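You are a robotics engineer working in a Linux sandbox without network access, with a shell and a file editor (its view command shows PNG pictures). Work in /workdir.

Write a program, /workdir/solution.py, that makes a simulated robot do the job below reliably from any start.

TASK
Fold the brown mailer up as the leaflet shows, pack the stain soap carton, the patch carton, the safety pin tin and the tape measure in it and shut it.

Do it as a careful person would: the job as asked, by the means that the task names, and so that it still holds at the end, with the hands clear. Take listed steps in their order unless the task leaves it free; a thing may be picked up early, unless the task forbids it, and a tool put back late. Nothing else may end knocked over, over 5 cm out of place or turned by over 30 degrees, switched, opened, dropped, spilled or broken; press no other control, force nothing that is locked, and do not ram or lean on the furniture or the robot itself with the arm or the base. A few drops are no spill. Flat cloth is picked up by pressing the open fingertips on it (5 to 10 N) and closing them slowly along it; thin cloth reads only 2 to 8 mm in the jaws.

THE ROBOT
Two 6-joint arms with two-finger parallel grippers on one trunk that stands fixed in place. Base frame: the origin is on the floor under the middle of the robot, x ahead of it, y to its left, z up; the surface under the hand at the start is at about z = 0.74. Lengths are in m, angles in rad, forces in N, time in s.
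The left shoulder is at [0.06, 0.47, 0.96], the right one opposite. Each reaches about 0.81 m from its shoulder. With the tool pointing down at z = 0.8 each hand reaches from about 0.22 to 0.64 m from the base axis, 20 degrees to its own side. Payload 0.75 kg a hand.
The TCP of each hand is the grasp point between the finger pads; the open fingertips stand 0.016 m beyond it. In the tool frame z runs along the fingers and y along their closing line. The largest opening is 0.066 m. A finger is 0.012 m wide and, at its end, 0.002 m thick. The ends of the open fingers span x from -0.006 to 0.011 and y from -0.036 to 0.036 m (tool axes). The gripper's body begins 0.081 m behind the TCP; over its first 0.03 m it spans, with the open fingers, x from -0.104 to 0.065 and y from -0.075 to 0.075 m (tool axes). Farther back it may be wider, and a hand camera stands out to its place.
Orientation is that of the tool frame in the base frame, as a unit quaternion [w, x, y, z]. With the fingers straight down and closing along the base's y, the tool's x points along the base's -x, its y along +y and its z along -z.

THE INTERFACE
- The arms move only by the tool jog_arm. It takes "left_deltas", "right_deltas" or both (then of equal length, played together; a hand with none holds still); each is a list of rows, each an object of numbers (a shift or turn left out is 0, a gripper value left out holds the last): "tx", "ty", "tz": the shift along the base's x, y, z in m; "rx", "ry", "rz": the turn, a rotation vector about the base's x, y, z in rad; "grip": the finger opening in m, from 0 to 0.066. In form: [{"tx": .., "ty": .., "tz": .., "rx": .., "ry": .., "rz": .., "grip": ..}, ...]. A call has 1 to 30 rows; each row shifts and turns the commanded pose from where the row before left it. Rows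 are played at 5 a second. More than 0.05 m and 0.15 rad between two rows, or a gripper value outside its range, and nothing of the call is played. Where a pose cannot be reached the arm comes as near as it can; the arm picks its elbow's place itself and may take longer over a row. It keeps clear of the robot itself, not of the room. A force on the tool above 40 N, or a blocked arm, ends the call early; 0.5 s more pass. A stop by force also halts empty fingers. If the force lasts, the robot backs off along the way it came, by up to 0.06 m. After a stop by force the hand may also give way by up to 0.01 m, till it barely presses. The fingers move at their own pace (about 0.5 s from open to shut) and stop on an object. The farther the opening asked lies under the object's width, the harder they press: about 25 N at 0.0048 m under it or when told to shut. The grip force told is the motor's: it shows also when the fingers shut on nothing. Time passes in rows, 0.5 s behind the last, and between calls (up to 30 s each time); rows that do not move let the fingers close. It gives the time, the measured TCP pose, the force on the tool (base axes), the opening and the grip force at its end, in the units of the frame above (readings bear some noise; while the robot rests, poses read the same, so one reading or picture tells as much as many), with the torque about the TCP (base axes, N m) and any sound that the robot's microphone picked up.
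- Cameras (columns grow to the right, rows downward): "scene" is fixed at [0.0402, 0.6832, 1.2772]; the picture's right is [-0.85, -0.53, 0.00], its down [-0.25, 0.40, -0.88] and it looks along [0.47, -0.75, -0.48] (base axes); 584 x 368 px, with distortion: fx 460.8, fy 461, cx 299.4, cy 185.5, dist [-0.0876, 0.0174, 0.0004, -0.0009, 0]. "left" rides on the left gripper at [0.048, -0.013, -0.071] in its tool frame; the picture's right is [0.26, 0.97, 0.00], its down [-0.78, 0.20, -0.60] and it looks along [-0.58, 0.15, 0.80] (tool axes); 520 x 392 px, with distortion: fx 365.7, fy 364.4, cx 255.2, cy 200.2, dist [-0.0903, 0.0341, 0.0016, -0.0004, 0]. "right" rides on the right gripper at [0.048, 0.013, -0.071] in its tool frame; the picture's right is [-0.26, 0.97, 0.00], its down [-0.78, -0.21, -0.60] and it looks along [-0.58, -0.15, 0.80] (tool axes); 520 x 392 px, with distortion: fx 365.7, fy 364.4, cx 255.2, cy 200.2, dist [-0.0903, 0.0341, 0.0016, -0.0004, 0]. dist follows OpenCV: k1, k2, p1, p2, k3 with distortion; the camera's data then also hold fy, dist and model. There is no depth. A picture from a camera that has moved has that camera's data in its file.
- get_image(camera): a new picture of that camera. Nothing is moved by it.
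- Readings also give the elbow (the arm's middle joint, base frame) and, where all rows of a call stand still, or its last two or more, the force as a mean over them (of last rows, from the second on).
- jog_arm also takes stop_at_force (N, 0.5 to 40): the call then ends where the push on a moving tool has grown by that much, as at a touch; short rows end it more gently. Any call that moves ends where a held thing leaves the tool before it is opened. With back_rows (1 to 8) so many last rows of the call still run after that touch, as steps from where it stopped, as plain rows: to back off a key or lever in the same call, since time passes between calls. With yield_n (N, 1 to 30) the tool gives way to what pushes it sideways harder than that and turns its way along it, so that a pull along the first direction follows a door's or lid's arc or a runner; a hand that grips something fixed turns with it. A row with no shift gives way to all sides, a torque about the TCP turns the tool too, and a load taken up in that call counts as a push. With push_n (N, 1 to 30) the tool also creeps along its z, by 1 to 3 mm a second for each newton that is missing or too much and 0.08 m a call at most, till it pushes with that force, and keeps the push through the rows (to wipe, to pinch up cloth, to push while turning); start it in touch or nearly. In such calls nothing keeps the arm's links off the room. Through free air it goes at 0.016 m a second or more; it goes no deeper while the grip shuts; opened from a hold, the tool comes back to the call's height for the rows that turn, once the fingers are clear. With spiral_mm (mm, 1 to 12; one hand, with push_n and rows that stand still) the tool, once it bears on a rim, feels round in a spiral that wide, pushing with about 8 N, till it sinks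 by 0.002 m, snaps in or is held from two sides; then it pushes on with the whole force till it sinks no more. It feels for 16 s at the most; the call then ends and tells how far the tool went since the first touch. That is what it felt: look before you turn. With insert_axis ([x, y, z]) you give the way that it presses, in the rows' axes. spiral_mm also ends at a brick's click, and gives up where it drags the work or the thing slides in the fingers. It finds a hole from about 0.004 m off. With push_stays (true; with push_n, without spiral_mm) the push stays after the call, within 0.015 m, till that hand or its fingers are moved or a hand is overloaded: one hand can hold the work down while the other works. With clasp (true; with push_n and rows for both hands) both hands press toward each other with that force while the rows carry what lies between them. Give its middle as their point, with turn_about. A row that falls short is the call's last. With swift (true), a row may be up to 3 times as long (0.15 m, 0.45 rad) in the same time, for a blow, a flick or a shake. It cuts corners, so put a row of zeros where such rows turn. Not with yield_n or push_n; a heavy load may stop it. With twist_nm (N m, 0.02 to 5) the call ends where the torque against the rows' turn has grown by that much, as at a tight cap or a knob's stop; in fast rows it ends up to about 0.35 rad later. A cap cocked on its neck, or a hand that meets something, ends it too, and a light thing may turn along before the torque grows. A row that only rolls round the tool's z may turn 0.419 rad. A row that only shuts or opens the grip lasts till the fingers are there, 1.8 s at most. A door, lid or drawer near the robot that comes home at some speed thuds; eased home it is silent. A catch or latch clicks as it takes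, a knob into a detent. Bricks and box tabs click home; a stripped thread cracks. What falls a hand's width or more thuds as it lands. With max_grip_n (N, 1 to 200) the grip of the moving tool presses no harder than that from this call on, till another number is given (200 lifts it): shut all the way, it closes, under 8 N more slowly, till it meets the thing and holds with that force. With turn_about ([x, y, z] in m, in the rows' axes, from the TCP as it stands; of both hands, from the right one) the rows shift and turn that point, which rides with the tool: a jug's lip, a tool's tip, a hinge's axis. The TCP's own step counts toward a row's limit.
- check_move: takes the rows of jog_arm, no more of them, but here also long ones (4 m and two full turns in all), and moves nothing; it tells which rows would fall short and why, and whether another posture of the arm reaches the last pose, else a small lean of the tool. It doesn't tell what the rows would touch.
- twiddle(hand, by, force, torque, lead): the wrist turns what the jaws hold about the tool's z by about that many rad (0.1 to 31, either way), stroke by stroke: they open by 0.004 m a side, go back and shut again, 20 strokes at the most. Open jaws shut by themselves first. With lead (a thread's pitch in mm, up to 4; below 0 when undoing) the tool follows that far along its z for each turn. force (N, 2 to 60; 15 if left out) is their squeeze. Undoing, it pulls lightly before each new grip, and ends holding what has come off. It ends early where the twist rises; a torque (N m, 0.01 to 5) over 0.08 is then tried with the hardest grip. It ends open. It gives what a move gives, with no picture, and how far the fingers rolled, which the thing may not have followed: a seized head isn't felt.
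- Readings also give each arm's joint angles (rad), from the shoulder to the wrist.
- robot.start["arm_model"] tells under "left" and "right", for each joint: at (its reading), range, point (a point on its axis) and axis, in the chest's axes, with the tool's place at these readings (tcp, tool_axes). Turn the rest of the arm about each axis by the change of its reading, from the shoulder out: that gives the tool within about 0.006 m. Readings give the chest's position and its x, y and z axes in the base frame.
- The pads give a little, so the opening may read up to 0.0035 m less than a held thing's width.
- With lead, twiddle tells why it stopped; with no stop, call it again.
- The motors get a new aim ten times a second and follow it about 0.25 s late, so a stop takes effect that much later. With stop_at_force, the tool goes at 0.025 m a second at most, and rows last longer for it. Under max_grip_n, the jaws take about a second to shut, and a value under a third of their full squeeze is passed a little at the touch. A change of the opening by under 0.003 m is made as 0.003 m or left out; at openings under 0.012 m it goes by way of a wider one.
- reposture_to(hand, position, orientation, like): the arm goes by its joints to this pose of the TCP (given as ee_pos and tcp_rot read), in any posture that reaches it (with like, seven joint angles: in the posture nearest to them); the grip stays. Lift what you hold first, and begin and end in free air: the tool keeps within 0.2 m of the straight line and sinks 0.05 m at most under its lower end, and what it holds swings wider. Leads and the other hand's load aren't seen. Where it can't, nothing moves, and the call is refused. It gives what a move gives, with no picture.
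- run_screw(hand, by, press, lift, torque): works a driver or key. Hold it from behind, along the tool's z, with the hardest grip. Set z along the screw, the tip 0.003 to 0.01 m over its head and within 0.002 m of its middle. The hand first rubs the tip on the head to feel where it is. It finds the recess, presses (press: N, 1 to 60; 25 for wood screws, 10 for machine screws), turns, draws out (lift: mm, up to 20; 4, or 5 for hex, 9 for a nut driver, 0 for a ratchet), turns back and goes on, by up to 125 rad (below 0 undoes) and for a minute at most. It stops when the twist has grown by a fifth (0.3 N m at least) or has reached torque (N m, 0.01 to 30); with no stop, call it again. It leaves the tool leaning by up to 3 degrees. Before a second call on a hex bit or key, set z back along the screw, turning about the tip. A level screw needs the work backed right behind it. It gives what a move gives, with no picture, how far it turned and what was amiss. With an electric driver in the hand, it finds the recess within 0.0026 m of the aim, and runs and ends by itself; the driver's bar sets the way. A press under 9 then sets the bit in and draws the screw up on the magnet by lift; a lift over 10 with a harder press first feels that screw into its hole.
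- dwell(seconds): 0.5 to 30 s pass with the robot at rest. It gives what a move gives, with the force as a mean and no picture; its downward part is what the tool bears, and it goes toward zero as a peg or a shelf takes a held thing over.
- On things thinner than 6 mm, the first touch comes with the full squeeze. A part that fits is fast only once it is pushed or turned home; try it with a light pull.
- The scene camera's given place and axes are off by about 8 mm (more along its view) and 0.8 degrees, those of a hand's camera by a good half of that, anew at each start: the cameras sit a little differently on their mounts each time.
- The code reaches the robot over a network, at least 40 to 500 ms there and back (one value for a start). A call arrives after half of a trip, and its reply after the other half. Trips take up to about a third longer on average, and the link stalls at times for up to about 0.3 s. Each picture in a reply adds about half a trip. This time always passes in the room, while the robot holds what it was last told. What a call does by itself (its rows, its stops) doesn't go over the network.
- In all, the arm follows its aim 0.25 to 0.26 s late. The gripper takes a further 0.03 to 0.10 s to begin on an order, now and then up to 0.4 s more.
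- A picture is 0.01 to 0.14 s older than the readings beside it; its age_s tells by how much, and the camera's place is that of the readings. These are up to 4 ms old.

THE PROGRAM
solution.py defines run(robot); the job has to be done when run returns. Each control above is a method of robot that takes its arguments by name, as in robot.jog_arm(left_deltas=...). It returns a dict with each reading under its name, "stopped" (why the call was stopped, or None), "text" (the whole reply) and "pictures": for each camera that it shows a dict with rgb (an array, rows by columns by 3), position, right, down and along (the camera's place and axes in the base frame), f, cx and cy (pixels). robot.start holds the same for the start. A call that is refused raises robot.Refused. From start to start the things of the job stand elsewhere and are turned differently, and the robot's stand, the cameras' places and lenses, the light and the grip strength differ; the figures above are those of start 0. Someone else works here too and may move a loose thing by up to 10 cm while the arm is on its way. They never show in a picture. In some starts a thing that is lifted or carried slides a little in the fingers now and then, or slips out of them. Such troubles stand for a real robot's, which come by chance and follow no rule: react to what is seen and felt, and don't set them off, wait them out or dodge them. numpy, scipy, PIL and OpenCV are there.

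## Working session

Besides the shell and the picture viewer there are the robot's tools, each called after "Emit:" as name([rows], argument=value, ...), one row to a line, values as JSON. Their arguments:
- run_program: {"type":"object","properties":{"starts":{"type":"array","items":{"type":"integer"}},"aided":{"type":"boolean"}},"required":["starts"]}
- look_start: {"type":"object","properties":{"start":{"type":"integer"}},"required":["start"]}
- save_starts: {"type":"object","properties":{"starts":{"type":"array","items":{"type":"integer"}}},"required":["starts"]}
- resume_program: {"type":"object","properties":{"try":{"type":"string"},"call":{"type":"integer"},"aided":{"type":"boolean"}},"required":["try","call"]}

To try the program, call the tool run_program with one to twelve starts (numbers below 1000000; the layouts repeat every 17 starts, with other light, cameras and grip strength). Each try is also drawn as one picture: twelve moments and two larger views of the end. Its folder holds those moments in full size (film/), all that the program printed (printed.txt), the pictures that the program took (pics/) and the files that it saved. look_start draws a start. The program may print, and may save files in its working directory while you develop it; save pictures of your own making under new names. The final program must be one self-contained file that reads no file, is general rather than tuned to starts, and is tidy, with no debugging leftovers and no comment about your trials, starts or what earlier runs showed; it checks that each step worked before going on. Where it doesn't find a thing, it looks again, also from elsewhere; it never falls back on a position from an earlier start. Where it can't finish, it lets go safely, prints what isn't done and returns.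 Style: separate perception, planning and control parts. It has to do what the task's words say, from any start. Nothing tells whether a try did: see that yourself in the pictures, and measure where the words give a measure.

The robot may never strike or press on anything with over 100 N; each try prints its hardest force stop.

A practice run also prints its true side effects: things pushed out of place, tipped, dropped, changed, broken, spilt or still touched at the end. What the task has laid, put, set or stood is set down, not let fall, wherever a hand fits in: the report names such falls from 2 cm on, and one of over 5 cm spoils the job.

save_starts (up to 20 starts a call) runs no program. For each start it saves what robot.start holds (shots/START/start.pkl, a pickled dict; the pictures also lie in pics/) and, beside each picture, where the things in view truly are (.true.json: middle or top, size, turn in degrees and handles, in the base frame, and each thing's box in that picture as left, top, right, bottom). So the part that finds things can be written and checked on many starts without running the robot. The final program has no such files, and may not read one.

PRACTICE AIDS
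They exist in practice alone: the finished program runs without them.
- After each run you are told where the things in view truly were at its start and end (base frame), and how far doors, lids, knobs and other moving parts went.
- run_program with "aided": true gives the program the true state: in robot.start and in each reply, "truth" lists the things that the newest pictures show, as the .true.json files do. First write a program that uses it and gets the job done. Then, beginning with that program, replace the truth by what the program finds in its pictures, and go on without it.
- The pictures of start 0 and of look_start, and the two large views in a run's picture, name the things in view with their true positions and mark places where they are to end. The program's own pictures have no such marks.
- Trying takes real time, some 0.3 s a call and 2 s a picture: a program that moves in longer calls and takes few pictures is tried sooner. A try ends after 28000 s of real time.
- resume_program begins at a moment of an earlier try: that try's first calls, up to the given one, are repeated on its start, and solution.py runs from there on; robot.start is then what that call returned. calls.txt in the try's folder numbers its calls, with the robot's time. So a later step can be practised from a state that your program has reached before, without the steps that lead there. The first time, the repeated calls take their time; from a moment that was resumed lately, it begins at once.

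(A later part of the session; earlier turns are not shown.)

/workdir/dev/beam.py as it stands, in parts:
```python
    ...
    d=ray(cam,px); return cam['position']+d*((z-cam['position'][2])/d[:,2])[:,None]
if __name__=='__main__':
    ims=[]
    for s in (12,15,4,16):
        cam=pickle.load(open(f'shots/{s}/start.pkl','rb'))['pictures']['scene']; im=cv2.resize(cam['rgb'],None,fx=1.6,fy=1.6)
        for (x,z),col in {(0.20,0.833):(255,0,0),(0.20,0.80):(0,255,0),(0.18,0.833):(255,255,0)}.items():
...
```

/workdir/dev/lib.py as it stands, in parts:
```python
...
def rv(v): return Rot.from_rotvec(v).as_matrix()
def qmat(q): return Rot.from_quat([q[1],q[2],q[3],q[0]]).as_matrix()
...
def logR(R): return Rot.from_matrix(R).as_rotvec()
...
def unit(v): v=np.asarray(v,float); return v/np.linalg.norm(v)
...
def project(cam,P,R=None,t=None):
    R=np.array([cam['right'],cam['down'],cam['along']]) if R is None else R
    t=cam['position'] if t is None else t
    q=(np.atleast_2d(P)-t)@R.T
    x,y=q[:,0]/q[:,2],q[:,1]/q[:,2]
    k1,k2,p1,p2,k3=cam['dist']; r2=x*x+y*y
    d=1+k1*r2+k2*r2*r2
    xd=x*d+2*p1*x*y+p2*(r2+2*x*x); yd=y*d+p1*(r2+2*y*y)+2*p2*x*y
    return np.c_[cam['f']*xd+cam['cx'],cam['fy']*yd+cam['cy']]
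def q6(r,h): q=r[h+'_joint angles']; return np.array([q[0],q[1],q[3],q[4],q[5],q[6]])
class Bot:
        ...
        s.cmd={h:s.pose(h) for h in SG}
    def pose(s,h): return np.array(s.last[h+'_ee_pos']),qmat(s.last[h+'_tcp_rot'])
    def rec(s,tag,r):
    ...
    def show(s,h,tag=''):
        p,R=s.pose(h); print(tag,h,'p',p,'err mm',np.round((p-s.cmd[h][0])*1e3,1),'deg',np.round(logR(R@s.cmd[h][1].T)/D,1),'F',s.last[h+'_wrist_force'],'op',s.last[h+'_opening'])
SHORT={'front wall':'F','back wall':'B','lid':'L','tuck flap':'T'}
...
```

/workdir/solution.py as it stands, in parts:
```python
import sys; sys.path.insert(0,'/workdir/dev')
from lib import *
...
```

View /tmp/m.png

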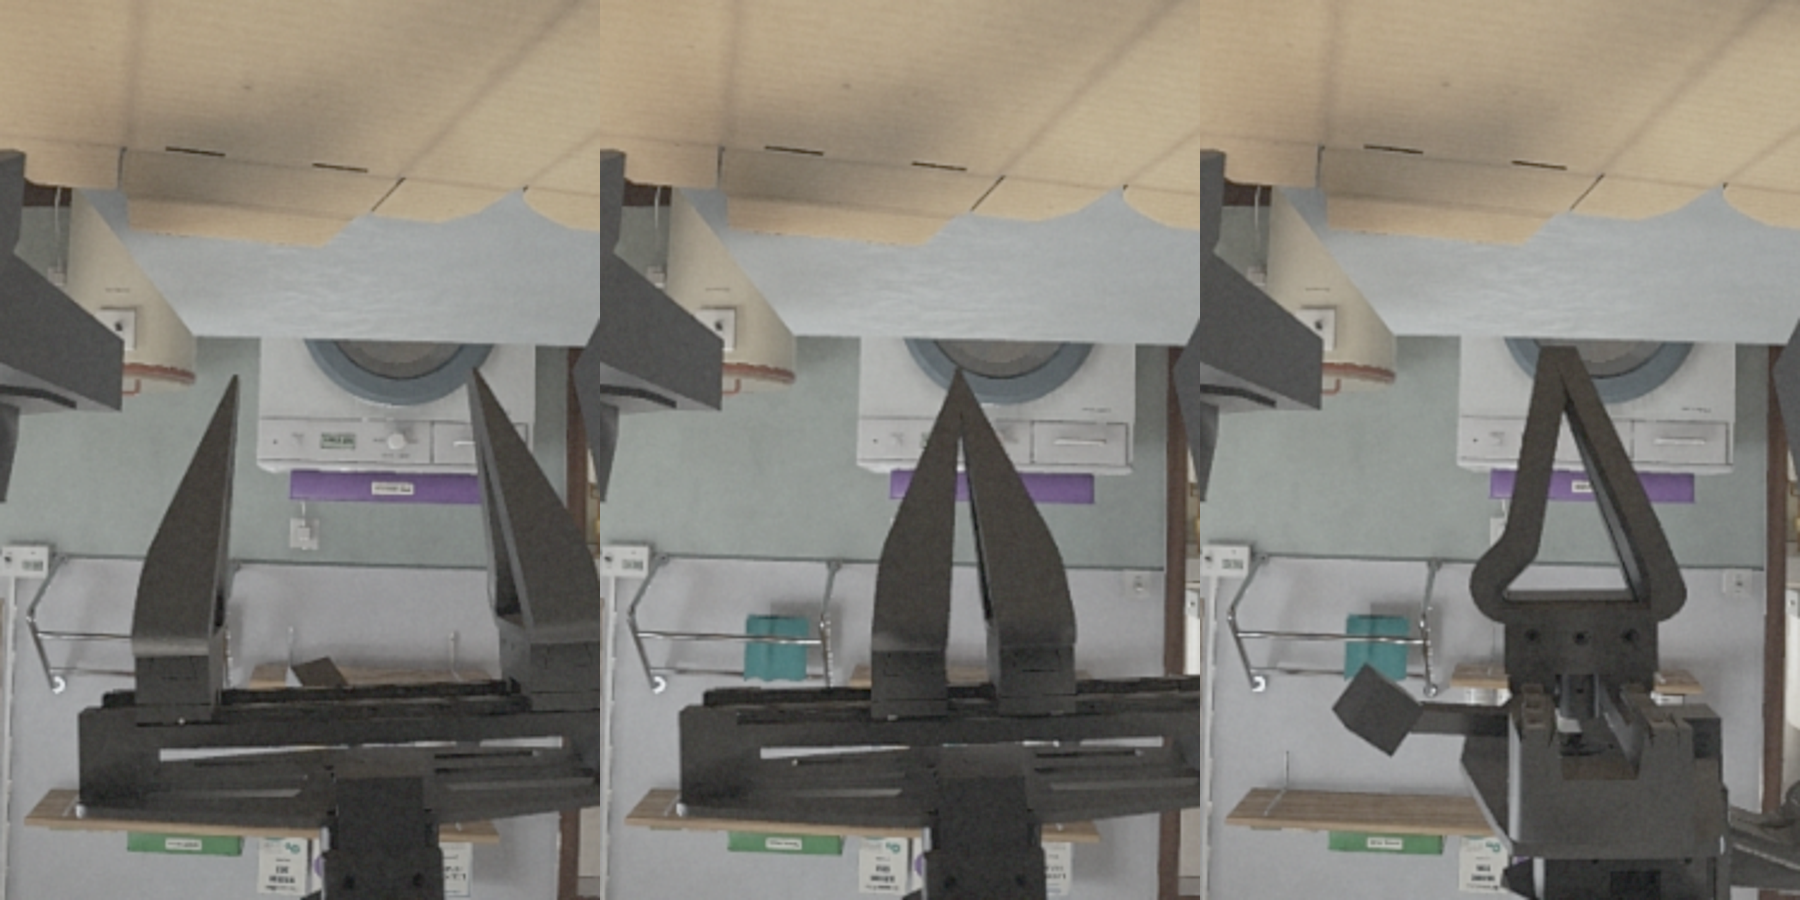

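```bash
cd /workdir; cat > dev/blank.py <<'EOF'
import sys; sys.path.insert(0,'/workdir/dev')
from lib import *
from scipy.optimize import least_squares
HALF=np.array([(-129.3,11),(-129.3,100),(-127,100),(-124.2,137),(-111,160.5),(-71,160.5),(-69,158),(-67,166.3),(-63,166.3),(-60.5,232.3),(-45,232.3),(-44,235.3),(-25,235.3),(-24,232.3),(24,232.3),(25,235.3),(44,235.3),(45,232.3),(60.5,232.3),(63,166.3),(67,166.3),
 (69,158),(71,160.5),(111,160.5),(124.2,137),(127,100),(131,93),(133,102),(141,116),(150,125.5),(160,133),(188,148),(237,148),(254,92),(259.3,92),(259.3,87),(295,87),(305,84.3),(312.5,77),(315.3,67)])/1e3
OUT=np.vstack([HALF,HALF[::-1]*[1,-1],[(-0.1215,-0.0078),(-0.1183,0),(-0.1215,0.0078)]])
SLOTS=[np.array([(a,b),(a,b+.0045),(a+.027,b+.0045),(a+.027,b)]) for a in(-.0485,.0215) for b in (.0935,-.098)]
def samples(poly,step=0.004,flip=1):
    P=[];N=[];I=[]
    for i,(a,b) in enumerate(zip(poly,np.roll(poly,-1,0))):
        L=np.linalg.norm(b-a)
        if L<0.009: continue
        d=(b-a)/L
        for t in np.linspace(0.003,L-0.003,max(2,int(L/step))): P.append(a+d*t); N.append(flip*np.array([-d[1],d[0]])); I.append(i)
    return np.array(P),np.array(N),np.array(I)
EP,EN,EI=samples(OUT)
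def chroma(cam):
    f=cam['rgb'].astype('f4'); return f[...,0]-f[...,2]
def finger_mask(cam):
    f=cv2.GaussianBlur(cam['rgb'],(0,0),1.0).astype('f4'); m=((f.max(2)<95)&(f[...,0]-f[...,2]<18)).astype('u1')
    m=cv2.morphologyEx(m,cv2.MORPH_OPEN,np.ones((5,5),'u1'))
    return cv2.dilate(m,np.ones((9,9),'u1'))>0
def W3(pose,uv,z=0.743):
    c,s=np.cos(pose[2]),np.sin(pose[2]); return np.c_[pose[0]+c*uv[:,0]-s*uv[:,1],pose[1]+s*uv[:,0]+c*uv[:,1],np.full(len(uv),z)]
def bil(im,p): return cv2.remap(im,p[...,0].astype('f4'),p[...,1].astype('f4'),cv2.INTER_LINEAR,borderValue=float('nan'))
def edges(cam,R,t,P,Pn,rng,C,mask):
    ok=((P-t)@R[2])>0.05
    q=(P-t)@R.T; ok&=np.hypot(q[:,0],q[:,1])<1.1*q[:,2]
    a=project(cam,P,R,t); b=project(cam,P+Pn*0.001,R,t); tg=project(cam,P+np.cross(Pn,[0,0,1])*0.001,R,t)-a
    n=np.c_[-tg[:,1],tg[:,0]]; n/=np.linalg.norm(n,axis=1)[:,None]; n*=np.sign(((b-a)*n).sum(1))[:,None]
    s=np.arange(-rng-2,rng+2.01,0.5); L=a[:,None]+s[None,:,None]*n[:,None]
    v=bil(C,L); v[bil(mask,L)>0]=np.nan
    g=v[:,:-4]-v[:,4:]; bad=np.isnan(g); g[bad]=0; k=np.clip(g.argmax(1),1,g.shape[1]-2); i=np.arange(len(k))
    y0,y1,y2=g[i,k-1],g[i,k],g[i,k+1]; d=np.clip(0.5*(y0-y2)/np.minimum(y0-2*y1+y2,-1e-6),-1,1)
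    ok&=(y1>10)&~bad[i,k-1]&~bad[i,k+1]&~bad[:,g.shape[1]//2]
    return ok,a+(s[2:-2][k]+0.5*d)[:,None]*n,n
def fitcam(cam,pose):
    R0_=np.array([cam['right'],cam['down'],cam['along']]); t0=cam['position']
    C=cv2.GaussianBlur(chroma(cam),(0,0),0.8); mask=finger_mask(cam).astype('f4')
    P=W3(pose,EP); Pn=W3([0,0,pose[2]],EN,0)
    g=np.stack(np.meshgrid(np.arange(-.17,.35,.008),np.arange(-.27,.27,.008)),-1).reshape(-1,2)
    ins=np.array([cv2.pointPolygonTest((OUT*1e3).astype('f4'),(float(a*1e3),float(b*1e3)),False) for a,b in g])
    f=cam['rgb'].astype('f4'); card=np.clip(((f[...,0]-f[...,2])/(f.sum(2)+1)-0.08)*20,-1,1); card[(f[...,0]-f[...,1])>1.1*(f[...,1]-f[...,2])]=-1; card[mask>0]=0
    best=None; G=W3(pose,g); vis=(G-t0)@R0_[2]>0.08; G=G[vis]; ins=ins[vis]
    for rz in np.arange(-6,6.1,2)*D:
        R=rv([0,0,rz])@R0_; px=project(cam,G,R,t0)
        for dx in range(-48,49,6):
            for dy in range(-48,49,6):
                sc=np.nansum(bil(card,(px+[dx,dy])[None])[0]*ins)
                if best is None or sc>best[0]: best=(sc,rv([-dy/365,dx/365,0])@R)
    R=best[1]; x=np.r_[logR(R.T@R0_),0,0,0]
    for rng in (12,8,5,3,2):
        R=R0_@rv(x[:3]).T; ok,e,n=edges(cam,R,t0+x[3:],P,Pn,rng,C,mask)
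        fun=lambda x:np.r_[((project(cam,P[ok],R0_@rv(x[:3]).T,t0+x[3:])-e[ok])*n[ok]).sum(1),x[3:]/0.03]
        o=least_squares(fun,x,loss='cauchy',f_scale=rng/4); x=o.x
    return dict(x=x,R=R0_@rv(x[:3]).T,t=t0+x[3:],idx=np.nonzero(ok)[0],e=e[ok],n=n[ok],res=o.fun[:-3])
if __name__=='__main__':
    run,s=sys.argv[1],int(sys.argv[2]); pose=np.load('/workdir/dev/true_poses.npy')[s%17]
    log=pickle.load(open(f'/workdir/runs/{run}/log.pkl','rb')); out=[]
    for i,(tag,r) in enumerate(log):
        if tag!='cal': continue
        h=list(r['pictures'])[0]; cam=r['pictures'][h]; f=fitcam(cam,pose); rd=log[i-1][1]
        p,R=np.array(rd[h+'_ee_pos']),qmat(rd[h+'_tcp_rot'])
        f.update(h=h,q=q6(rd,h),p=p,Rt=R,cam={k:v for k,v in cam.items() if k!='rgb'},F=np.r_[rd[h+'_wrist_force'],rd[h+'_moment']],qprev=q6(log[i-3][1],h) if i>3 else q6(rd,h)); out.append(f)
        print(h[0],len(f['idx']),'%.2f'%np.median(np.abs(f['res'])),'rot(tool)',np.round(R.T@f['x'][:3]/D,1),'t(world)',np.round(f['x'][3:]*1e3,1),np.round(f['q'],1))
    pickle.dump(out,open(f'/workdir/dev/cal_{s}.pkl','wb'))
EOF
time python3 dev/blank.py 004_start0 0 | awk 'NR%2==0'
```

```text
r 65 0.31 rot(tool) [-0.1  3.   2.1] t(world) [ 3.8  4.4 15.6] [ 0.5  0.7  1.2  0.2  1.3 -0.2]
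r 126 0.30 rot(tool) [ 2.3  0.7 -0.6] t(world) [ 2.4 -1.4 12.2] [0.2 0.4 1.8 1.  1.2 0.9]
r 195 0.25 rot(tool) [ 2.9  0.2 -0.1] t(world) [ 6.3 -1.8  9.6] [-0.2  0.6  1.7  1.2  1.3  1.2]
r 84 0.24 rot(tool) [ 3.4 -1.1  0.2] t(world) [6.7 1.8 5.7] [0.8 0.7 1.1 0.4 1.2 1.6]
r 126 0.45 rot(tool) [ 2.3 -2.2 -0.7] t(world) [0.4 8.1 6.2] [0.4 0.4 1.5 0.6 1.  1.6]
r 86 0.16 rot(tool) [3.2 0.8 0.3] t(world) [14.3 -6.1  7. ] [0.4 0.9 1.2 1.1 1.7 1.1]
r 58 0.17 rot(tool) [-18.3   0.6  -9.3] t(world) [ -48.4 -105.1  -38.6] [0.8 0.5 1.4 0.7 1.4 1. ]
r 38 0.20 rot(tool) [ 2.9 -1.9  0.4] t(world) [11.  -3.6  2.7] [0.9 0.7 1.2 0.2 0.9 2.3]
r 100 0.15 rot(tool) [ 1.2 -3.  -0.1] t(world) [7.6 0.4 2.6] [0.4 0.6 1.3 0.4 1.2 2.7]
r 112 0.16 rot(tool) [2.4 1.1 0.1] t(world) [ 9.1 -3.8  9.1] [0.8 0.7 1.  0.6 1.8 0.8]
r 93 0.35 rot(tool) [0.1 4.6 1.5] t(world) [-2.3 12.9  1.9] [ 1.   0.8  1.3 -0.7  1.8 -0.5]
r 118 0.23 rot(tool) [-2.8 -0.4  0.1] t(world) [ 4.9  0.7 10. ] [ 0.8  0.6  1.6 -0.9  1.  -1.8]
r 49 0.14 rot(tool) [1.9 2.9 0.2] t(world) [14.3 -3.5  9.4] [0.4 0.2 2.  0.7 1.4 0.7]Traceback (most recent call last):
  File "/workdir/dev/blank.py", line 64, in <module>
    f.update(h=h,q=q6(rd,h),p=p,Rt=R,cam={k:v for k,v in cam.items() if k!='rgb'},F=np.r_[rd[h+'_wrist_force'],rd[h+'_moment']],qprev=q6(log[i-3][1],h) if i>3 else q6(rd,h)); out.append(f)
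                                                                                                                                      ~~^^^^^^^^^^^^^^^
  File "/workdir/dev/lib.py", line 54, in q6
    def q6(r,h): q=r[h+'_joint angles']; return np.array([q[0],q[1],q[3],q[4],q[5],q[6]])
                   ~^^^^^^^^^^^^^^^^^^^
KeyError: 'left_joint angles'

real	0m7.595s
user	0m7.030s
sys	0m0.294s
```

```bash
cd /workdir; sed -i 's/,qprev=q6(log\[i-3\]\[1\],h) if i>3 else q6(rd,h))/)/' dev/blank.py; python3 dev/blank.py 004_start0 0 >/dev/null; cat > dev/calfit.py <<'EOF'
import sys; sys.path.insert(0,'/workdir/dev')
from blank import *
# link masses and centres of a ViperX-like arm, for the gravity torque
def gtorque(h,q):
    p,R,ax,pt=fk(h,q,True); s,e,w=pt[0],pt[2],pt[3]
    ms=[(0.79,s+(e-s)*0.69,2),(0.32,e+(w-e)*0.35,3),(0.41,e+(w-e)*0.84,4),(0.12,w+R[:,2]*0.046,5),(0.6,w+R[:,2]*0.11-R[:,0]*0.015,6)]
    return np.array([sum(np.dot(ax[j],np.cross(c-pt[j],[0,0,-9.81*m])) for m,c,k in ms if j<k) for j in range(6)])
def load(s,h):
    pose=np.load('/workdir/dev/true_poses.npy')[s%17]
    V=[v for v in pickle.load(open(f'/workdir/dev/cal_{s}.pkl','rb')) if v['h']==h and np.linalg.norm(v['x'][3:])<0.035 and np.linalg.norm(v['x'][:3])<0.15 and len(v['idx'])>60 and np.median(np.abs(v['res']))<0.5]
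    for v in V:
        v['q']=ik(h,v['p'],v['Rt']); v['tau']=gtorque(h,v['q']); c=v['cam']
        v['cp']=v['Rt'].T@(c['position']-v['p']); v['cR']=v['Rt'].T@np.c_[c['right'],c['down'],c['along']]; v['P']=W3(pose,EP[v['idx']])
        v['fr']=jac(h,v['q']).T@v['F']
    return V
def campose(v,x):
    q=v['q']+x[:6]+x[6:12]*v['tau']+x[12:18]*np.tanh(v['tau']/0.05)
    p,R=fk(v['h'],q); p=p+x[30:33]+R@x[24:27]; R=R@rv(x[27:30])
    return (R@rv(x[18:21])@v['cR']).T,p+R@(v['cp']+x[21:24])
def fit(V,sig):
    def fun(x):
        r=[((project(v['cam'],v['P'],*campose(v,x*sig))-v['e'])*v['n']).sum(1) for v in V]
        return np.r_[np.concatenate(r),x*2]
    o=least_squares(fun,np.zeros(33),loss='soft_l1',f_scale=1); return o.x*sig,o
if __name__=='__main__':
  for s in map(int,sys.argv[1:]):
    for h in SG:
        V=load(s,h); print(s,h,len(V),'mount',np.mean([v['cp'] for v in V],0),'tau range',np.ptp([v['tau'] for v in V],axis=0))
        for name,a,b in(('offsets',0,0),('+flex',1,0),('+play',0,1),('both',1,1)):
            sig=np.r_[[3*D]*6,np.array([0,1,1,3,3,3])*D*a,[1*D*b]*6,[0.6*D]*3,[0.004]*3,[0]*9]
            x,o=fit(V,sig); print(' ',name,'med %.2f cost %.0f'%(np.median(np.abs(o.fun)),o.cost),'off',np.round(x[:6]/D,2),'flex',np.round(x[6:12]/D,2),'play',np.round(x[12:18]/D,2),'mount',np.round(x[18:21]/D,2),np.round(x[21:24]*1e3,1))
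EOF
time python3 dev/calfit.py 0
```

```text
0 left 16 mount [ 0.0484 -0.0128 -0.0706] tau range [0.     3.154  0.5649 0.4932 0.6598 0.104 ]
  offsets med 0.61 cost 942 off [ 1.    0.25 -0.06 -2.72 -0.88  2.13] flex [ 0. -0.  0. -0. -0. -0.] play [ 0. -0. -0.  0. -0.  0.] mount [ 0.35  0.11 -0.04] [-4.6  1.7 -1. ]
  +flex med 0.62 cost 892 off [ 1.05  0.69 -0.33 -2.87 -0.91  2.15] flex [ 0.   -0.03  0.03 -0.61 -0.   -1.17] play [-0. -0.  0.  0.  0. -0.] mount [ 0.39  0.11 -0.08] [-4.3  1.5 -2.3]
  +play med 0.61 cost 922 off [ 1.04  0.26 -0.08 -2.88 -0.9   2.24] flex [-0.  0.  0.  0.  0.  0.] play [-0.    0.03 -0.01 -0.16  0.02 -0.02] mount [ 0.33  0.11 -0.03] [-4.6  1.2 -1.3]
  both med 0.62 cost 884 off [ 1.06  0.58 -0.43 -2.9  -0.91  2.2 ] flex [ 0.   -0.02  0.07 -0.7  -0.25  0.21] play [-0.    0.06 -0.05 -0.01  0.05 -0.1 ] mount [ 0.37  0.1  -0.07] [-4.2  1.2 -2.4]
0 right 20 mount [ 0.0477  0.0124 -0.0705] tau range [0.     4.4043 1.0877 0.8892 0.7281 0.0893]
  offsets med 1.50 cost 2599 off [-0.35  0.33 -1.42 -0.56  3.    0.08] flex [-0.  0. -0. -0. -0. -0.] play [-0. -0.  0.  0. -0.  0.] mount [ 0.57 -0.11  0.07] [ 1.1  2.7 -4. ]
  +flex med 1.24 cost 2141 off [-0.35  2.26 -1.91 -0.56  3.05 -0.01] flex [ 0.   -0.16 -0.01 -0.71 -0.6  -8.19] play [ 0.  0. -0. -0. -0.  0.] mount [ 0.4  -0.5   0.11] [ 3.5  1.5 -6.2]
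  +play med 1.37 cost 2511 off [-0.4   0.4  -1.33 -0.51  2.94  0.11] flex [ 0. -0. -0. -0. -0.  0.] play [-0.    0.04 -0.11  0.01 -0.03 -0.49] mount [ 0.55 -0.17  0.07] [ 1.8  2.4 -4.3]
  both med 1.14 cost 2112 off [-0.34  2.06 -1.77 -0.53  3.06  0.02] flex [-0.   -0.16 -0.01 -1.02 -0.63 -2.14] play [ 0.    0.14 -0.13  0.17  0.04 -0.4 ] mount [ 0.42 -0.51  0.11] [ 3.7  1.5 -5.8]
real	0m6.785s
user	0m12.790s
sys	0m0.066s
```

```bash
cd /workdir; cat > dev/bundle.py <<'EOF'
import sys; sys.path.insert(0,'/workdir/dev')
from calfit import *
import blank
V=load(0,'left')+load(0,'right'); pose=np.load('dev/true_poses.npy')[0]
nH=len(HALF)
a=OUT[EI]; b=np.roll(OUT,-1,0)[EI]; T=((EP-a)*(b-a)).sum(1)/((b-a)**2).sum(1)
def pts(dH):
    H=HALF+dH; O=np.vstack([H,H[::-1]*[1,-1],OUT[-3:]]); return O[EI]*(1-T[:,None])+np.roll(O,-1,0)[EI]*T[:,None]
def fun(x):
    P=W3(pose,pts(x[:2*nH].reshape(-1,2)/1e3)); r=[]
    for k,v in enumerate(V):
        y=x[2*nH+6*k:][:6]; r.append(((project(v['cam'],P[v['idx']],v['R']@rv(y[:3]).T,v['t']+y[3:])-v['e'])*v['n']).sum(1))
    return np.r_[np.concatenate(r),x[:2*nH]*0.5]
from scipy.sparse import lil_matrix
m=sum(len(v['idx']) for v in V); S=lil_matrix((m+2*nH,2*nH+6*len(V))); S[:,:2*nH]=1; i=0
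for k,v in enumerate(V): S[i:i+len(v['idx']),2*nH+6*k:2*nH+6*k+6]=1; i+=len(v['idx'])
o=least_squares(fun,np.zeros(S.shape[1]),jac_sparsity=S,loss='cauchy',f_scale=0.5,x_scale='jac',max_nfev=40)
print(np.median(np.abs(fun(np.zeros(S.shape[1])))),np.median(np.abs(o.fun)))
print([tuple(map(float,r)) for r in np.round(HALF*1e3+o.x[:2*nH].reshape(-1,2),1)])
EOF
time python3 dev/bundle.py
```

```text
0.23499491959133242 0.17953579529293978
[(-129.1, 11.0), (-129.1, 100.0), (-127.1, 100.0), (-124.7, 135.8), (-111.2, 160.7), (-71.0, 160.6), (-69.0, 158.0), (-67.0, 166.3), (-63.4, 166.4), (-60.4, 232.3), (-45.0, 232.7), (-44.0, 234.4), (-25.0, 233.9), (-24.0, 232.2), (24.0, 232.5), (25.0, 233.9), (44.0, 233.9), (45.0, 232.5), (60.2, 232.3), (63.3, 166.3), (67.0, 166.3), (69.0, 158.0), (71.1, 161.1), (110.8, 161.3), (124.0, 136.8), (126.6, 99.8), (131.9, 92.7), (133.1, 102.7), (141.2, 115.5), (150.9, 124.4), (161.2, 132.4), (186.6, 146.8), (235.3, 147.2), (253.7, 91.5), (259.3, 92.0), (259.3, 87.3), (294.8, 87.5), (304.9, 84.4), (312.6, 76.5), (315.3, 66.5)]
real	0m9.175s
user	0m9.313s
sys	0m0.060s
```

```bash
cd /workdir; python3 - <<'EOF'
s=open('dev/blank.py').read()
a=s.index('HALF='); b=s.index('OUT=')
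s=s[:a]+"""HALF=np.array([(-129.2,11),(-129.2,100),(-127,100),(-124.4,136.3),(-111,160.8),(-71,160.8),(-69,158),(-67,166.3),(-63.3,166.3),(-60.3,232.4),(-45,232.4),(-44,234.2),(-25,234.2),(-24,232.4),(24,232.4),(25,234.2),(44,234.2),(45,232.4),(60.3,232.4),(63.3,166.3),(67,166.3),
 (69,158),(71,160.8),(111,160.8),(124.4,136.3),(127,100),(131.7,92.7),(133.1,102.7),(141.2,115.5),(150.9,124.4),(161.2,132.4),(186.6,147),(235.3,147),(253.7,92),(259.3,92),(259.3,87.3),(294.8,87.3),(304.9,84.4),(312.6,76.5),(315.3,66.5)])/1e3
"""+s[b:]
open('dev/blank.py','w').write(s)
EOF
python3 dev/blank.py 004_start0 0 >/dev/null; cat > dev/calfit2.py <<'EOF'
import sys; sys.path.insert(0,'/workdir/dev')
from calfit import *
G=dict(off=[3*D]*6,mr=[0.6*D]*3,mt=[0.004]*3,flex=np.array([0,1,1,3,3,3])*D,play=[1*D]*6,fric=[1*D]*6,gain=[0.02]*6,quad=[0.02]*6,bt=[0.005]*3,br=[1*D]*3,len=[0.005]*3,tr=[3*D]*3)
def campose(v,X):
    g=lambda k,n=6:X.get(k,np.zeros(n))
    dq=v['q']-[0.5,0.5,1.5,0,1.3,0]
    q=v['q']+g('off')+g('flex')*v['tau']+g('play')*np.tanh(v['tau']/0.05)+g('fric')*np.tanh(v['fr']/[1,1,1,.1,.1,.05])+g('gain')*dq+g('quad')*np.cos(dq)
    p,R,ax,pt=fk(v['h'],q,True); l=g('len',3); p=p+l[0]*unit(pt[2]-pt[1])+l[1]*unit(pt[3]-pt[2])+l[2]*R[:,2]
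    B=rv(g('br',3)); p=pt[0]+B@(p-pt[0])+g('bt',3); R=B@R@rv(g('tr',3))
    return (R@rv(g('mr',3))@v['cR']).T,p+R@(v['cp']+g('mt',3))
def fit(V,keys):
    sig=np.concatenate([G[k] for k in keys]); cut=np.cumsum([len(G[k]) for k in keys])[:-1]
    un=lambda x:dict(zip(keys,np.split(x*sig,cut)))
    def fun(x):
        X=un(x); r=[((project(v['cam'],v['P'],*campose(v,X))-v['e'])*v['n']).sum(1) for v in V]
        return np.r_[np.concatenate(r),x*2]
    o=least_squares(fun,np.zeros(len(sig)),loss='soft_l1',f_scale=1); return un(o.x),o
def fmt(X): return ' '.join(f"{k} {np.round(v*(1e3 if k in('mt','bt','len') else 1/D),2)}" for k,v in X.items())
if __name__=='__main__':
  for s in map(int,sys.argv[1:]):
    for h in SG:
        V=load(s,h); print(s,h)
        for ex in ([],['flex'],['play'],['fric'],['gain'],['quad'],['bt'],['br'],['len'],['tr'],['bt','br'],['gain','quad'],['bt','br','flex','fric','len']):
            X,o=fit(V,['off','mr','mt']+ex); print('  med %.2f cost %.0f'%(np.median(np.abs(o.fun)),o.cost),fmt({k:X[k] for k in ['off']+ex}))
EOF
time python3 dev/calfit2.py 0
```

```text
0 left
  med 0.52 cost 736 off [ 1.03  0.21  0.01 -2.74 -0.97  2.27]
  med 0.51 cost 718 off [ 1.04  0.44 -0.47 -2.79 -0.98  2.24] flex [-0.   -0.02  0.13 -0.18 -0.02  0.22]
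  med 0.51 cost 726 off [ 1.04  0.22 -0.02 -2.83 -0.97  2.28] play [ 0.    0.02 -0.   -0.11  0.    0.06]
  med 0.52 cost 701 off [ 1.01  0.21  0.01 -2.73 -0.99  2.26] fric [-0.06 -0.   -0.01  0.01  0.04 -0.04]
  med 0.53 cost 687 off [ 1.07  0.09  0.21 -2.77 -1.21  2.24] gain [-0.06 -0.37 -0.3   0.02 -0.24 -0.03]
  med 0.52 cost 714 off [ 0.93 -0.3   0.09 -2.79 -0.78  2.23] quad [ 0.11  0.49 -0.06  0.08 -0.22  0.09]
  med 0.46 cost 628 off [ 0.62  0.06  0.05 -2.82 -0.86  2.12] bt [-4.04 -2.78 -1.4 ]
  med 0.55 cost 708 off [ 0.99  0.51 -0.03 -2.63 -0.98  2.3 ] br [-0.06 -0.35 -0.09]
  med 0.51 cost 730 off [ 1.03  0.16  0.02 -2.74 -0.98  2.27] len [-0.64  0.32 -0.81]
  med 0.52 cost 735 off [ 1.03  0.21  0.01 -2.74 -0.97  1.14] tr [ 0.28  0.2  -1.15]
  med 0.48 cost 559 off [ 0.58  0.71 -0.11 -2.69 -0.86  2.15] bt [-5.32 -2.69 -2.  ] br [-0.23 -0.64 -0.06]
  med 0.52 cost 670 off [ 1.69  0.01 -0.06 -3.44 -0.99  2.13] gain [-0.25 -0.35 -0.3   0.37 -0.18  0.07] quad [-0.61  0.11  0.21  0.6  -0.16  0.16]
  med 0.40 cost 477 off [ 0.57 -0.09  0.34 -2.59 -0.77  2.01] bt [-1.78 -7.75 -3.7 ] br [ 0.63 -0.16 -0.06] flex [-0.   -0.02 -0.12 -0.32 -0.22  1.25] fric [-0.05 -0.01 -0.04  0.03  0.05  0.02] len [-2.08 -3.63 -3.15]
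0 right
  med 1.43 cost 2550 off [-0.36  0.44 -1.52 -0.57  3.03  0.05]
  med 1.14 cost 2055 off [-0.35  2.47 -2.   -0.58  3.1  -0.07] flex [-0.   -0.17 -0.03 -0.83 -0.64 -7.58]
  med 1.35 cost 2465 off [-0.41  0.49 -1.43 -0.52  2.98  0.07] play [-0.    0.05 -0.12  0.   -0.04 -0.45]
  med 1.34 cost 2230 off [-0.38  0.27 -1.37 -0.55  2.97 -0.08] fric [-0.25  0.05 -0.15  0.1   0.12  0.21]
  med 0.86 cost 1466 off [-0.19  1.47 -1.81 -0.52  2.7  -0.11] gain [-1.05 -1.09 -0.19  0.49  0.29 -0.01]
  med 1.21 cost 2157 off [-1.12  3.06 -1.39 -0.18  1.86  0.02] quad [ 0.85 -2.62 -0.15 -0.48  1.21  0.05]
  med 0.54 cost 828 off [ 0.07 -0.25 -0.02 -0.42  2.76  0.24] bt [ 9.09  2.01 -2.  ]
  med 0.96 cost 1523 off [-0.11  2.17 -1.2  -0.35  2.45  0.09] br [ 0.47 -1.6  -0.01]
  med 1.23 cost 2171 off [-0.39  0.02 -0.81 -0.55  3.19 -0.11] len [ 2.51  4.69 -2.28]
  med 1.43 cost 2549 off [-0.36  0.44 -1.52 -0.57  3.03  0.02] tr [ 0.44 -0.17  0.02]
  med 0.55 cost 717 off [ 0.09  0.27 -0.15 -0.36  2.67  0.31] bt [ 7.69  2.15 -1.68] br [-0.03 -0.49  0.01]
  med 0.84 cost 1339 off [-1.14  2.36 -1.86 -0.51  1.78 -0.12] gain [-1.05 -0.93 -0.17  0.46  0.22  0.01] quad [ 0.99 -0.99  0.09 -0.01  0.96  0.07]
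  med 0.41 cost 535 off [ 0.07 -0.67  0.46 -0.31  2.85  0.42] bt [11.03  4.14 -4.42] br [-0.43  0.09  0.01] flex [ 0.    0.01 -0.22 -0.49 -0.19 -1.17] fric [-0.08 -0.02 -0.01  0.04 -0.01  0.03] len [-2.44 -2.99 -7.05]
real	0m16.924s
user	0m33.134s
sys	0m0.076s
```

```bash
cd /workdir; cat > dev/tips.py <<'EOF'
import sys; sys.path.insert(0,'/workdir/dev')
from blank import *
def undist(cam,px):
    K=np.array([[cam['f'],0,cam['cx']],[0,cam['fy'],cam['cy']],[0,0,1]])
    return cv2.undistortPoints(np.array(px,float).reshape(-1,1,2),K,cam['dist']).reshape(-1,2)
def tip_corners(cams,h):
    g=np.max([cv2.GaussianBlur(c['rgb'],(0,0),0.7).astype('f4').mean(2) for c in cams],0) if len(cams)<3 else np.percentile([cv2.GaussianBlur(c['rgb'],(0,0),0.7).astype('f4').mean(2) for c in cams],70,axis=0).astype('f4')
    return g
if __name__=='__main__':
    log=pickle.load(open('runs/004_start0/log.pkl','rb')); ims=[]
    for h in SG:
        cams=[r['pictures'][h] for t,r in log if t=='cal' and h in r['pictures']]
        g=tip_corners(cams,h); im=cv2.cvtColor(cv2.resize(np.clip(255*(g/200)**0.7,0,255).astype('u1'),None,fx=1.8,fy=1.8),cv2.COLOR_GRAY2BGR)
        cp=np.mean([v['Rt'].T@(v['cam']['position']-v['p']) for v in pickle.load(open('dev/cal_0.pkl','rb')) if v['h']==h],0)
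        cR=Rot.from_matrix([v['Rt'].T@np.c_[v['cam']['right'],v['cam']['down'],v['cam']['along']] for v in pickle.load(open('dev/cal_0.pkl','rb')) if v['h']==h]).mean()
        print(h,cp,np.round(cR.as_matrix().T,5),np.round(cR.as_euler('ZYZ',degrees=True),3))
        for p in project(cams[0],np.array([(x,y,0.016) for x in(-0.0016,0.0086) for y in(-0.033,0.033)]),cR.as_matrix().T,cp): cv2.circle(im,(int(p[0]*1.8),int(p[1]*1.8)),2,(0,0,255),-1)
        ims.append(im)
    cv2.imwrite('/tmp/m.png',np.hstack(ims))
EOF
python3 dev/tips.py
```

```text
left [ 0.0485 -0.0128 -0.0706] [[ 0.2571  0.9664 -0.0001]
 [-0.7755  0.2062 -0.5967]
 [-0.5766  0.1535  0.8025]] [165.094  36.631 -89.987]
right [ 0.0477  0.0122 -0.0705] [[-0.2555  0.9668  0.0008]
 [-0.7761 -0.2046 -0.5965]
 [-0.5766 -0.153   0.8026]] [-165.139   36.62   -90.073]
```

View /tmp/m.png

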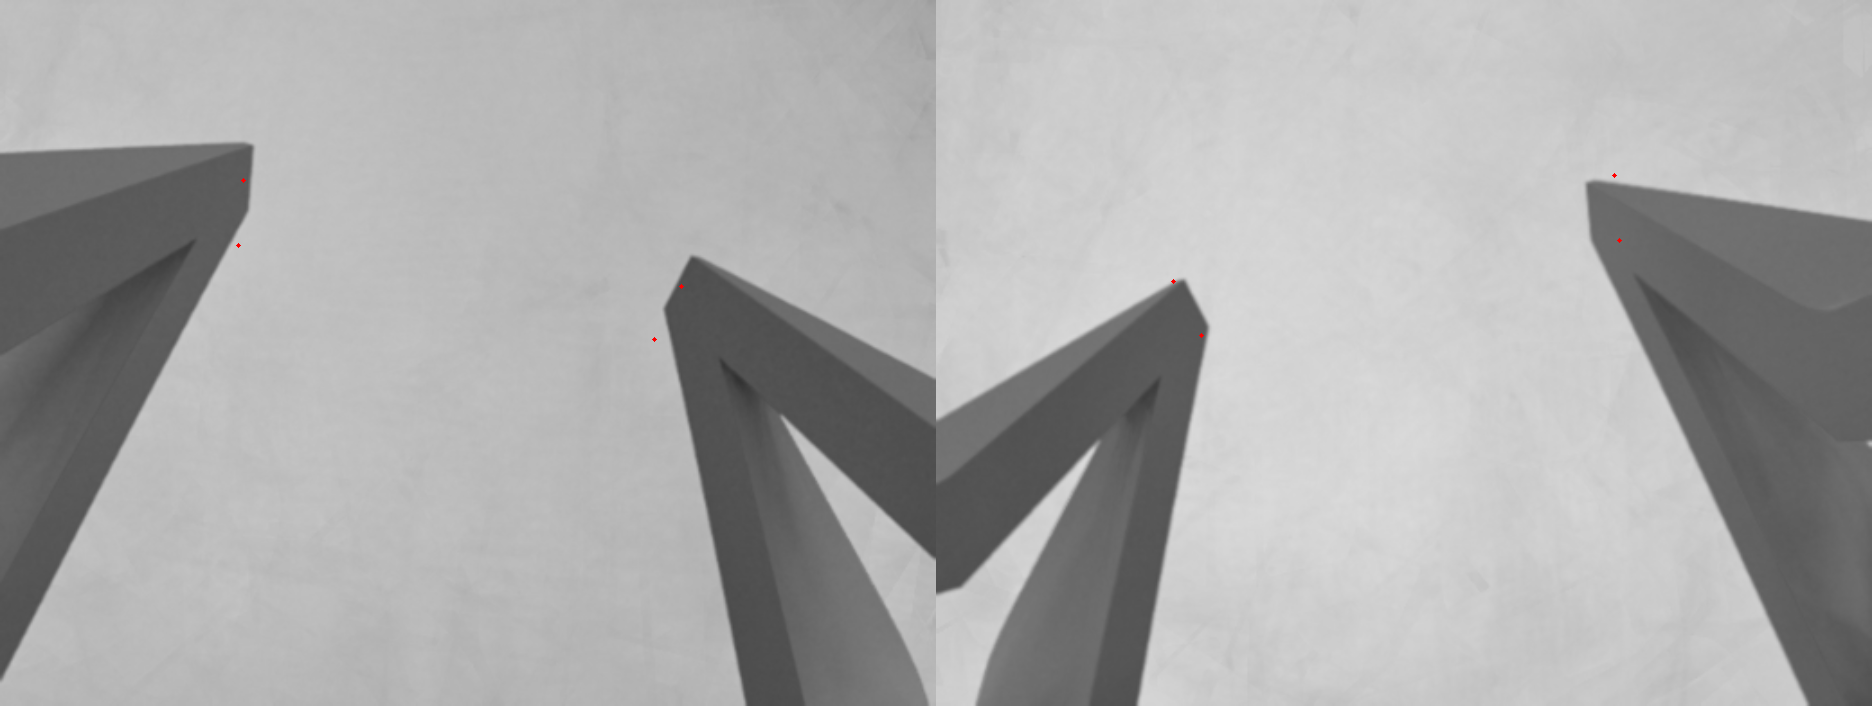

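```bash
cd /workdir; cat > dev/fing.py <<'EOF'
import sys; sys.path.insert(0,'/workdir/dev')
from blank import *
NOM={h:(np.array([0.048,0.0128*s,-0.0706]),Rot.from_euler('ZYZ',[-165.1*s,36.63,-90],degrees=True).as_matrix()) for h,s in SG.items()}
# xa(outer corner) ya  slopeAx slopeAy | xT0 xT1 | slopeBx slopeBy | zA
FG=np.array([0.0086,0.001,0.17,0.47,0.0086,-0.0016,-0.42,0.08,0.0])
def finger_pts(g,half=0.033):
    P=[];T=[];N=[]
    for s in(-1,1):
        for t in np.linspace(0.003,0.03,8): P.append((g[0]+g[2]*t,s*(half+g[1]+g[3]*t),0.016-t)); T.append((g[2],s*g[3],-1)); N.append((1,0,0))
        for t in np.linspace(0.2,0.8,6): P.append((g[4]+(g[5]-g[4])*t,s*half,0.016+g[8]*(t-0.5))); T.append((1,0,0)); N.append((0,-s,0.5))
        for t in np.linspace(0.003,0.045,10): P.append((g[5]+g[6]*t,s*(half+g[7]*t),0.016-t)); T.append((g[6],s*g[7],-1)); N.append((-1,-s,0))
    return np.array(P),np.array(T,float),np.array(N,float)
def mount(h,m): return (rv(m[:3])@NOM[h][1]).T,NOM[h][0]+m[3:]
def finger_edges(cam,h,g,gray):
    P,T,N=finger_pts(g); G=np.log(gray+5); m=np.zeros(6)
    def geo(m):
        R,t=mount(h,m); a=project(cam,P,R,t); tg=project(cam,P+T*1e-3,R,t)-a; n=np.c_[-tg[:,1],tg[:,0]]; n/=np.linalg.norm(n,axis=1)[:,None]
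        return a,n*np.sign(((project(cam,P+N*1e-3,R,t)-a)*n).sum(1))[:,None]
    best=(-9,m)
    for d in np.stack(np.meshgrid(*[np.arange(-.010,.0101,.002)]*3),-1).reshape(-1,3):
        a,n=geo(np.r_[0,0,0,d]); sc=np.nansum(np.minimum(bil(G,(a+5*n)[None])-bil(G,(a-5*n)[None]),0.6))
        if sc>best[0]: best=(sc,np.r_[0,0,0,d])
    m=best[1]
    for rng in(9,5,3):
        a,n=geo(m); s=np.arange(-rng-1.5,rng+1.51,0.5); v=bil(gray,a[:,None]+s[None,:,None]*n[:,None]); gr=np.nan_to_num(v[:,3:]-v[:,:-3]); s=s[3:]-0.75
        k=np.clip(gr.argmax(1),1,gr.shape[1]-2); i=np.arange(len(k)); y0,y1,y2=gr[i,k-1],gr[i,k],gr[i,k+1]; ok=y1>8
        e=a+(s[k]+0.5*np.clip(0.5*(y0-y2)/np.minimum(y0-2*y1+y2,-1e-6),-1,1))[:,None]*n
        o=least_squares(lambda m:np.r_[((project(cam,P,*mount(h,m))-e)*n).sum(1)[ok],m[:3]/0.006,m[3:]/0.004],m,loss='cauchy',f_scale=rng/3); m=o.x
    return dict(h=h,cam={k:v for k,v in cam.items() if k!='rgb'},e=e,n=n,ok=ok,m=m,res=o.fun[:-6])
def gray(c): return cv2.GaussianBlur(c['rgb'],(0,0),0.7).astype('f4').mean(2)
if __name__=='__main__':
    g=FG
    for it in range(2):
        F=[]
        for s in range(17):
            d=pickle.load(open(f'shots/{s}/start.pkl','rb'))
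            for h in SG: F.append(finger_edges(d['pictures'][h],h,g,gray(d['pictures'][h])))
        def fun(x):
            P=finger_pts(x[:9])[0]; M=x[9:].reshape(-1,6)
            return np.r_[np.concatenate([((project(f['cam'],P,*mount(f['h'],m))-f['e'])*f['n']).sum(1)[f['ok']] for f,m in zip(F,M)]),(M/([0.006]*3+[0.003]*3)).ravel()*0.3,x[0]*1e4-x[4]*1e4]
        o=least_squares(fun,np.r_[g,np.ravel([f['m'] for f in F])],loss='soft_l1',f_scale=0.5,x_scale='jac',max_nfev=25); g=o.x[:9]; M=o.x[9:].reshape(-1,6)
        print(np.round(g,5).tolist(),np.median(np.abs(o.fun)),'std',M[:,:3].std(0)/D,M[:,3:].std(0)*1e3,'start0',M[:2,:3]/D,M[:2,3:]*1e3)
EOF
time python3 dev/fing.py
```

```text
[0.00788, 0.00269, 0.20654, 0.41199, 0.00788, -0.00164, -0.39136, 0.10477, 0.00017] 0.1308307206983601 std [0.5615 0.3273 0.4007] [3.7341 2.2445 4.6299] start0 [[ 0.2721  0.2545  0.1794]
 [ 0.2899 -0.0041 -0.1538]] [[-4.6711  0.3624 -3.1111]
 [ 3.0798  2.4399 -8.2088]]
[0.00809, 0.00247, 0.20917, 0.40389, 0.00809, -0.00166, -0.35082, 0.09423, 0.00011] 0.07376048874449578 std [0.3452 0.218  0.264 ] [3.5561 2.1393 4.1512] start0 [[ 0.1085  0.1813  0.0781]
 [ 0.3736 -0.125  -0.0654]] [[-4.4227  0.0156 -3.0468]
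 [ 3.3927  2.6484 -8.1542]]
real	0m22.871s
user	0m25.732s
sys	0m0.096s
```

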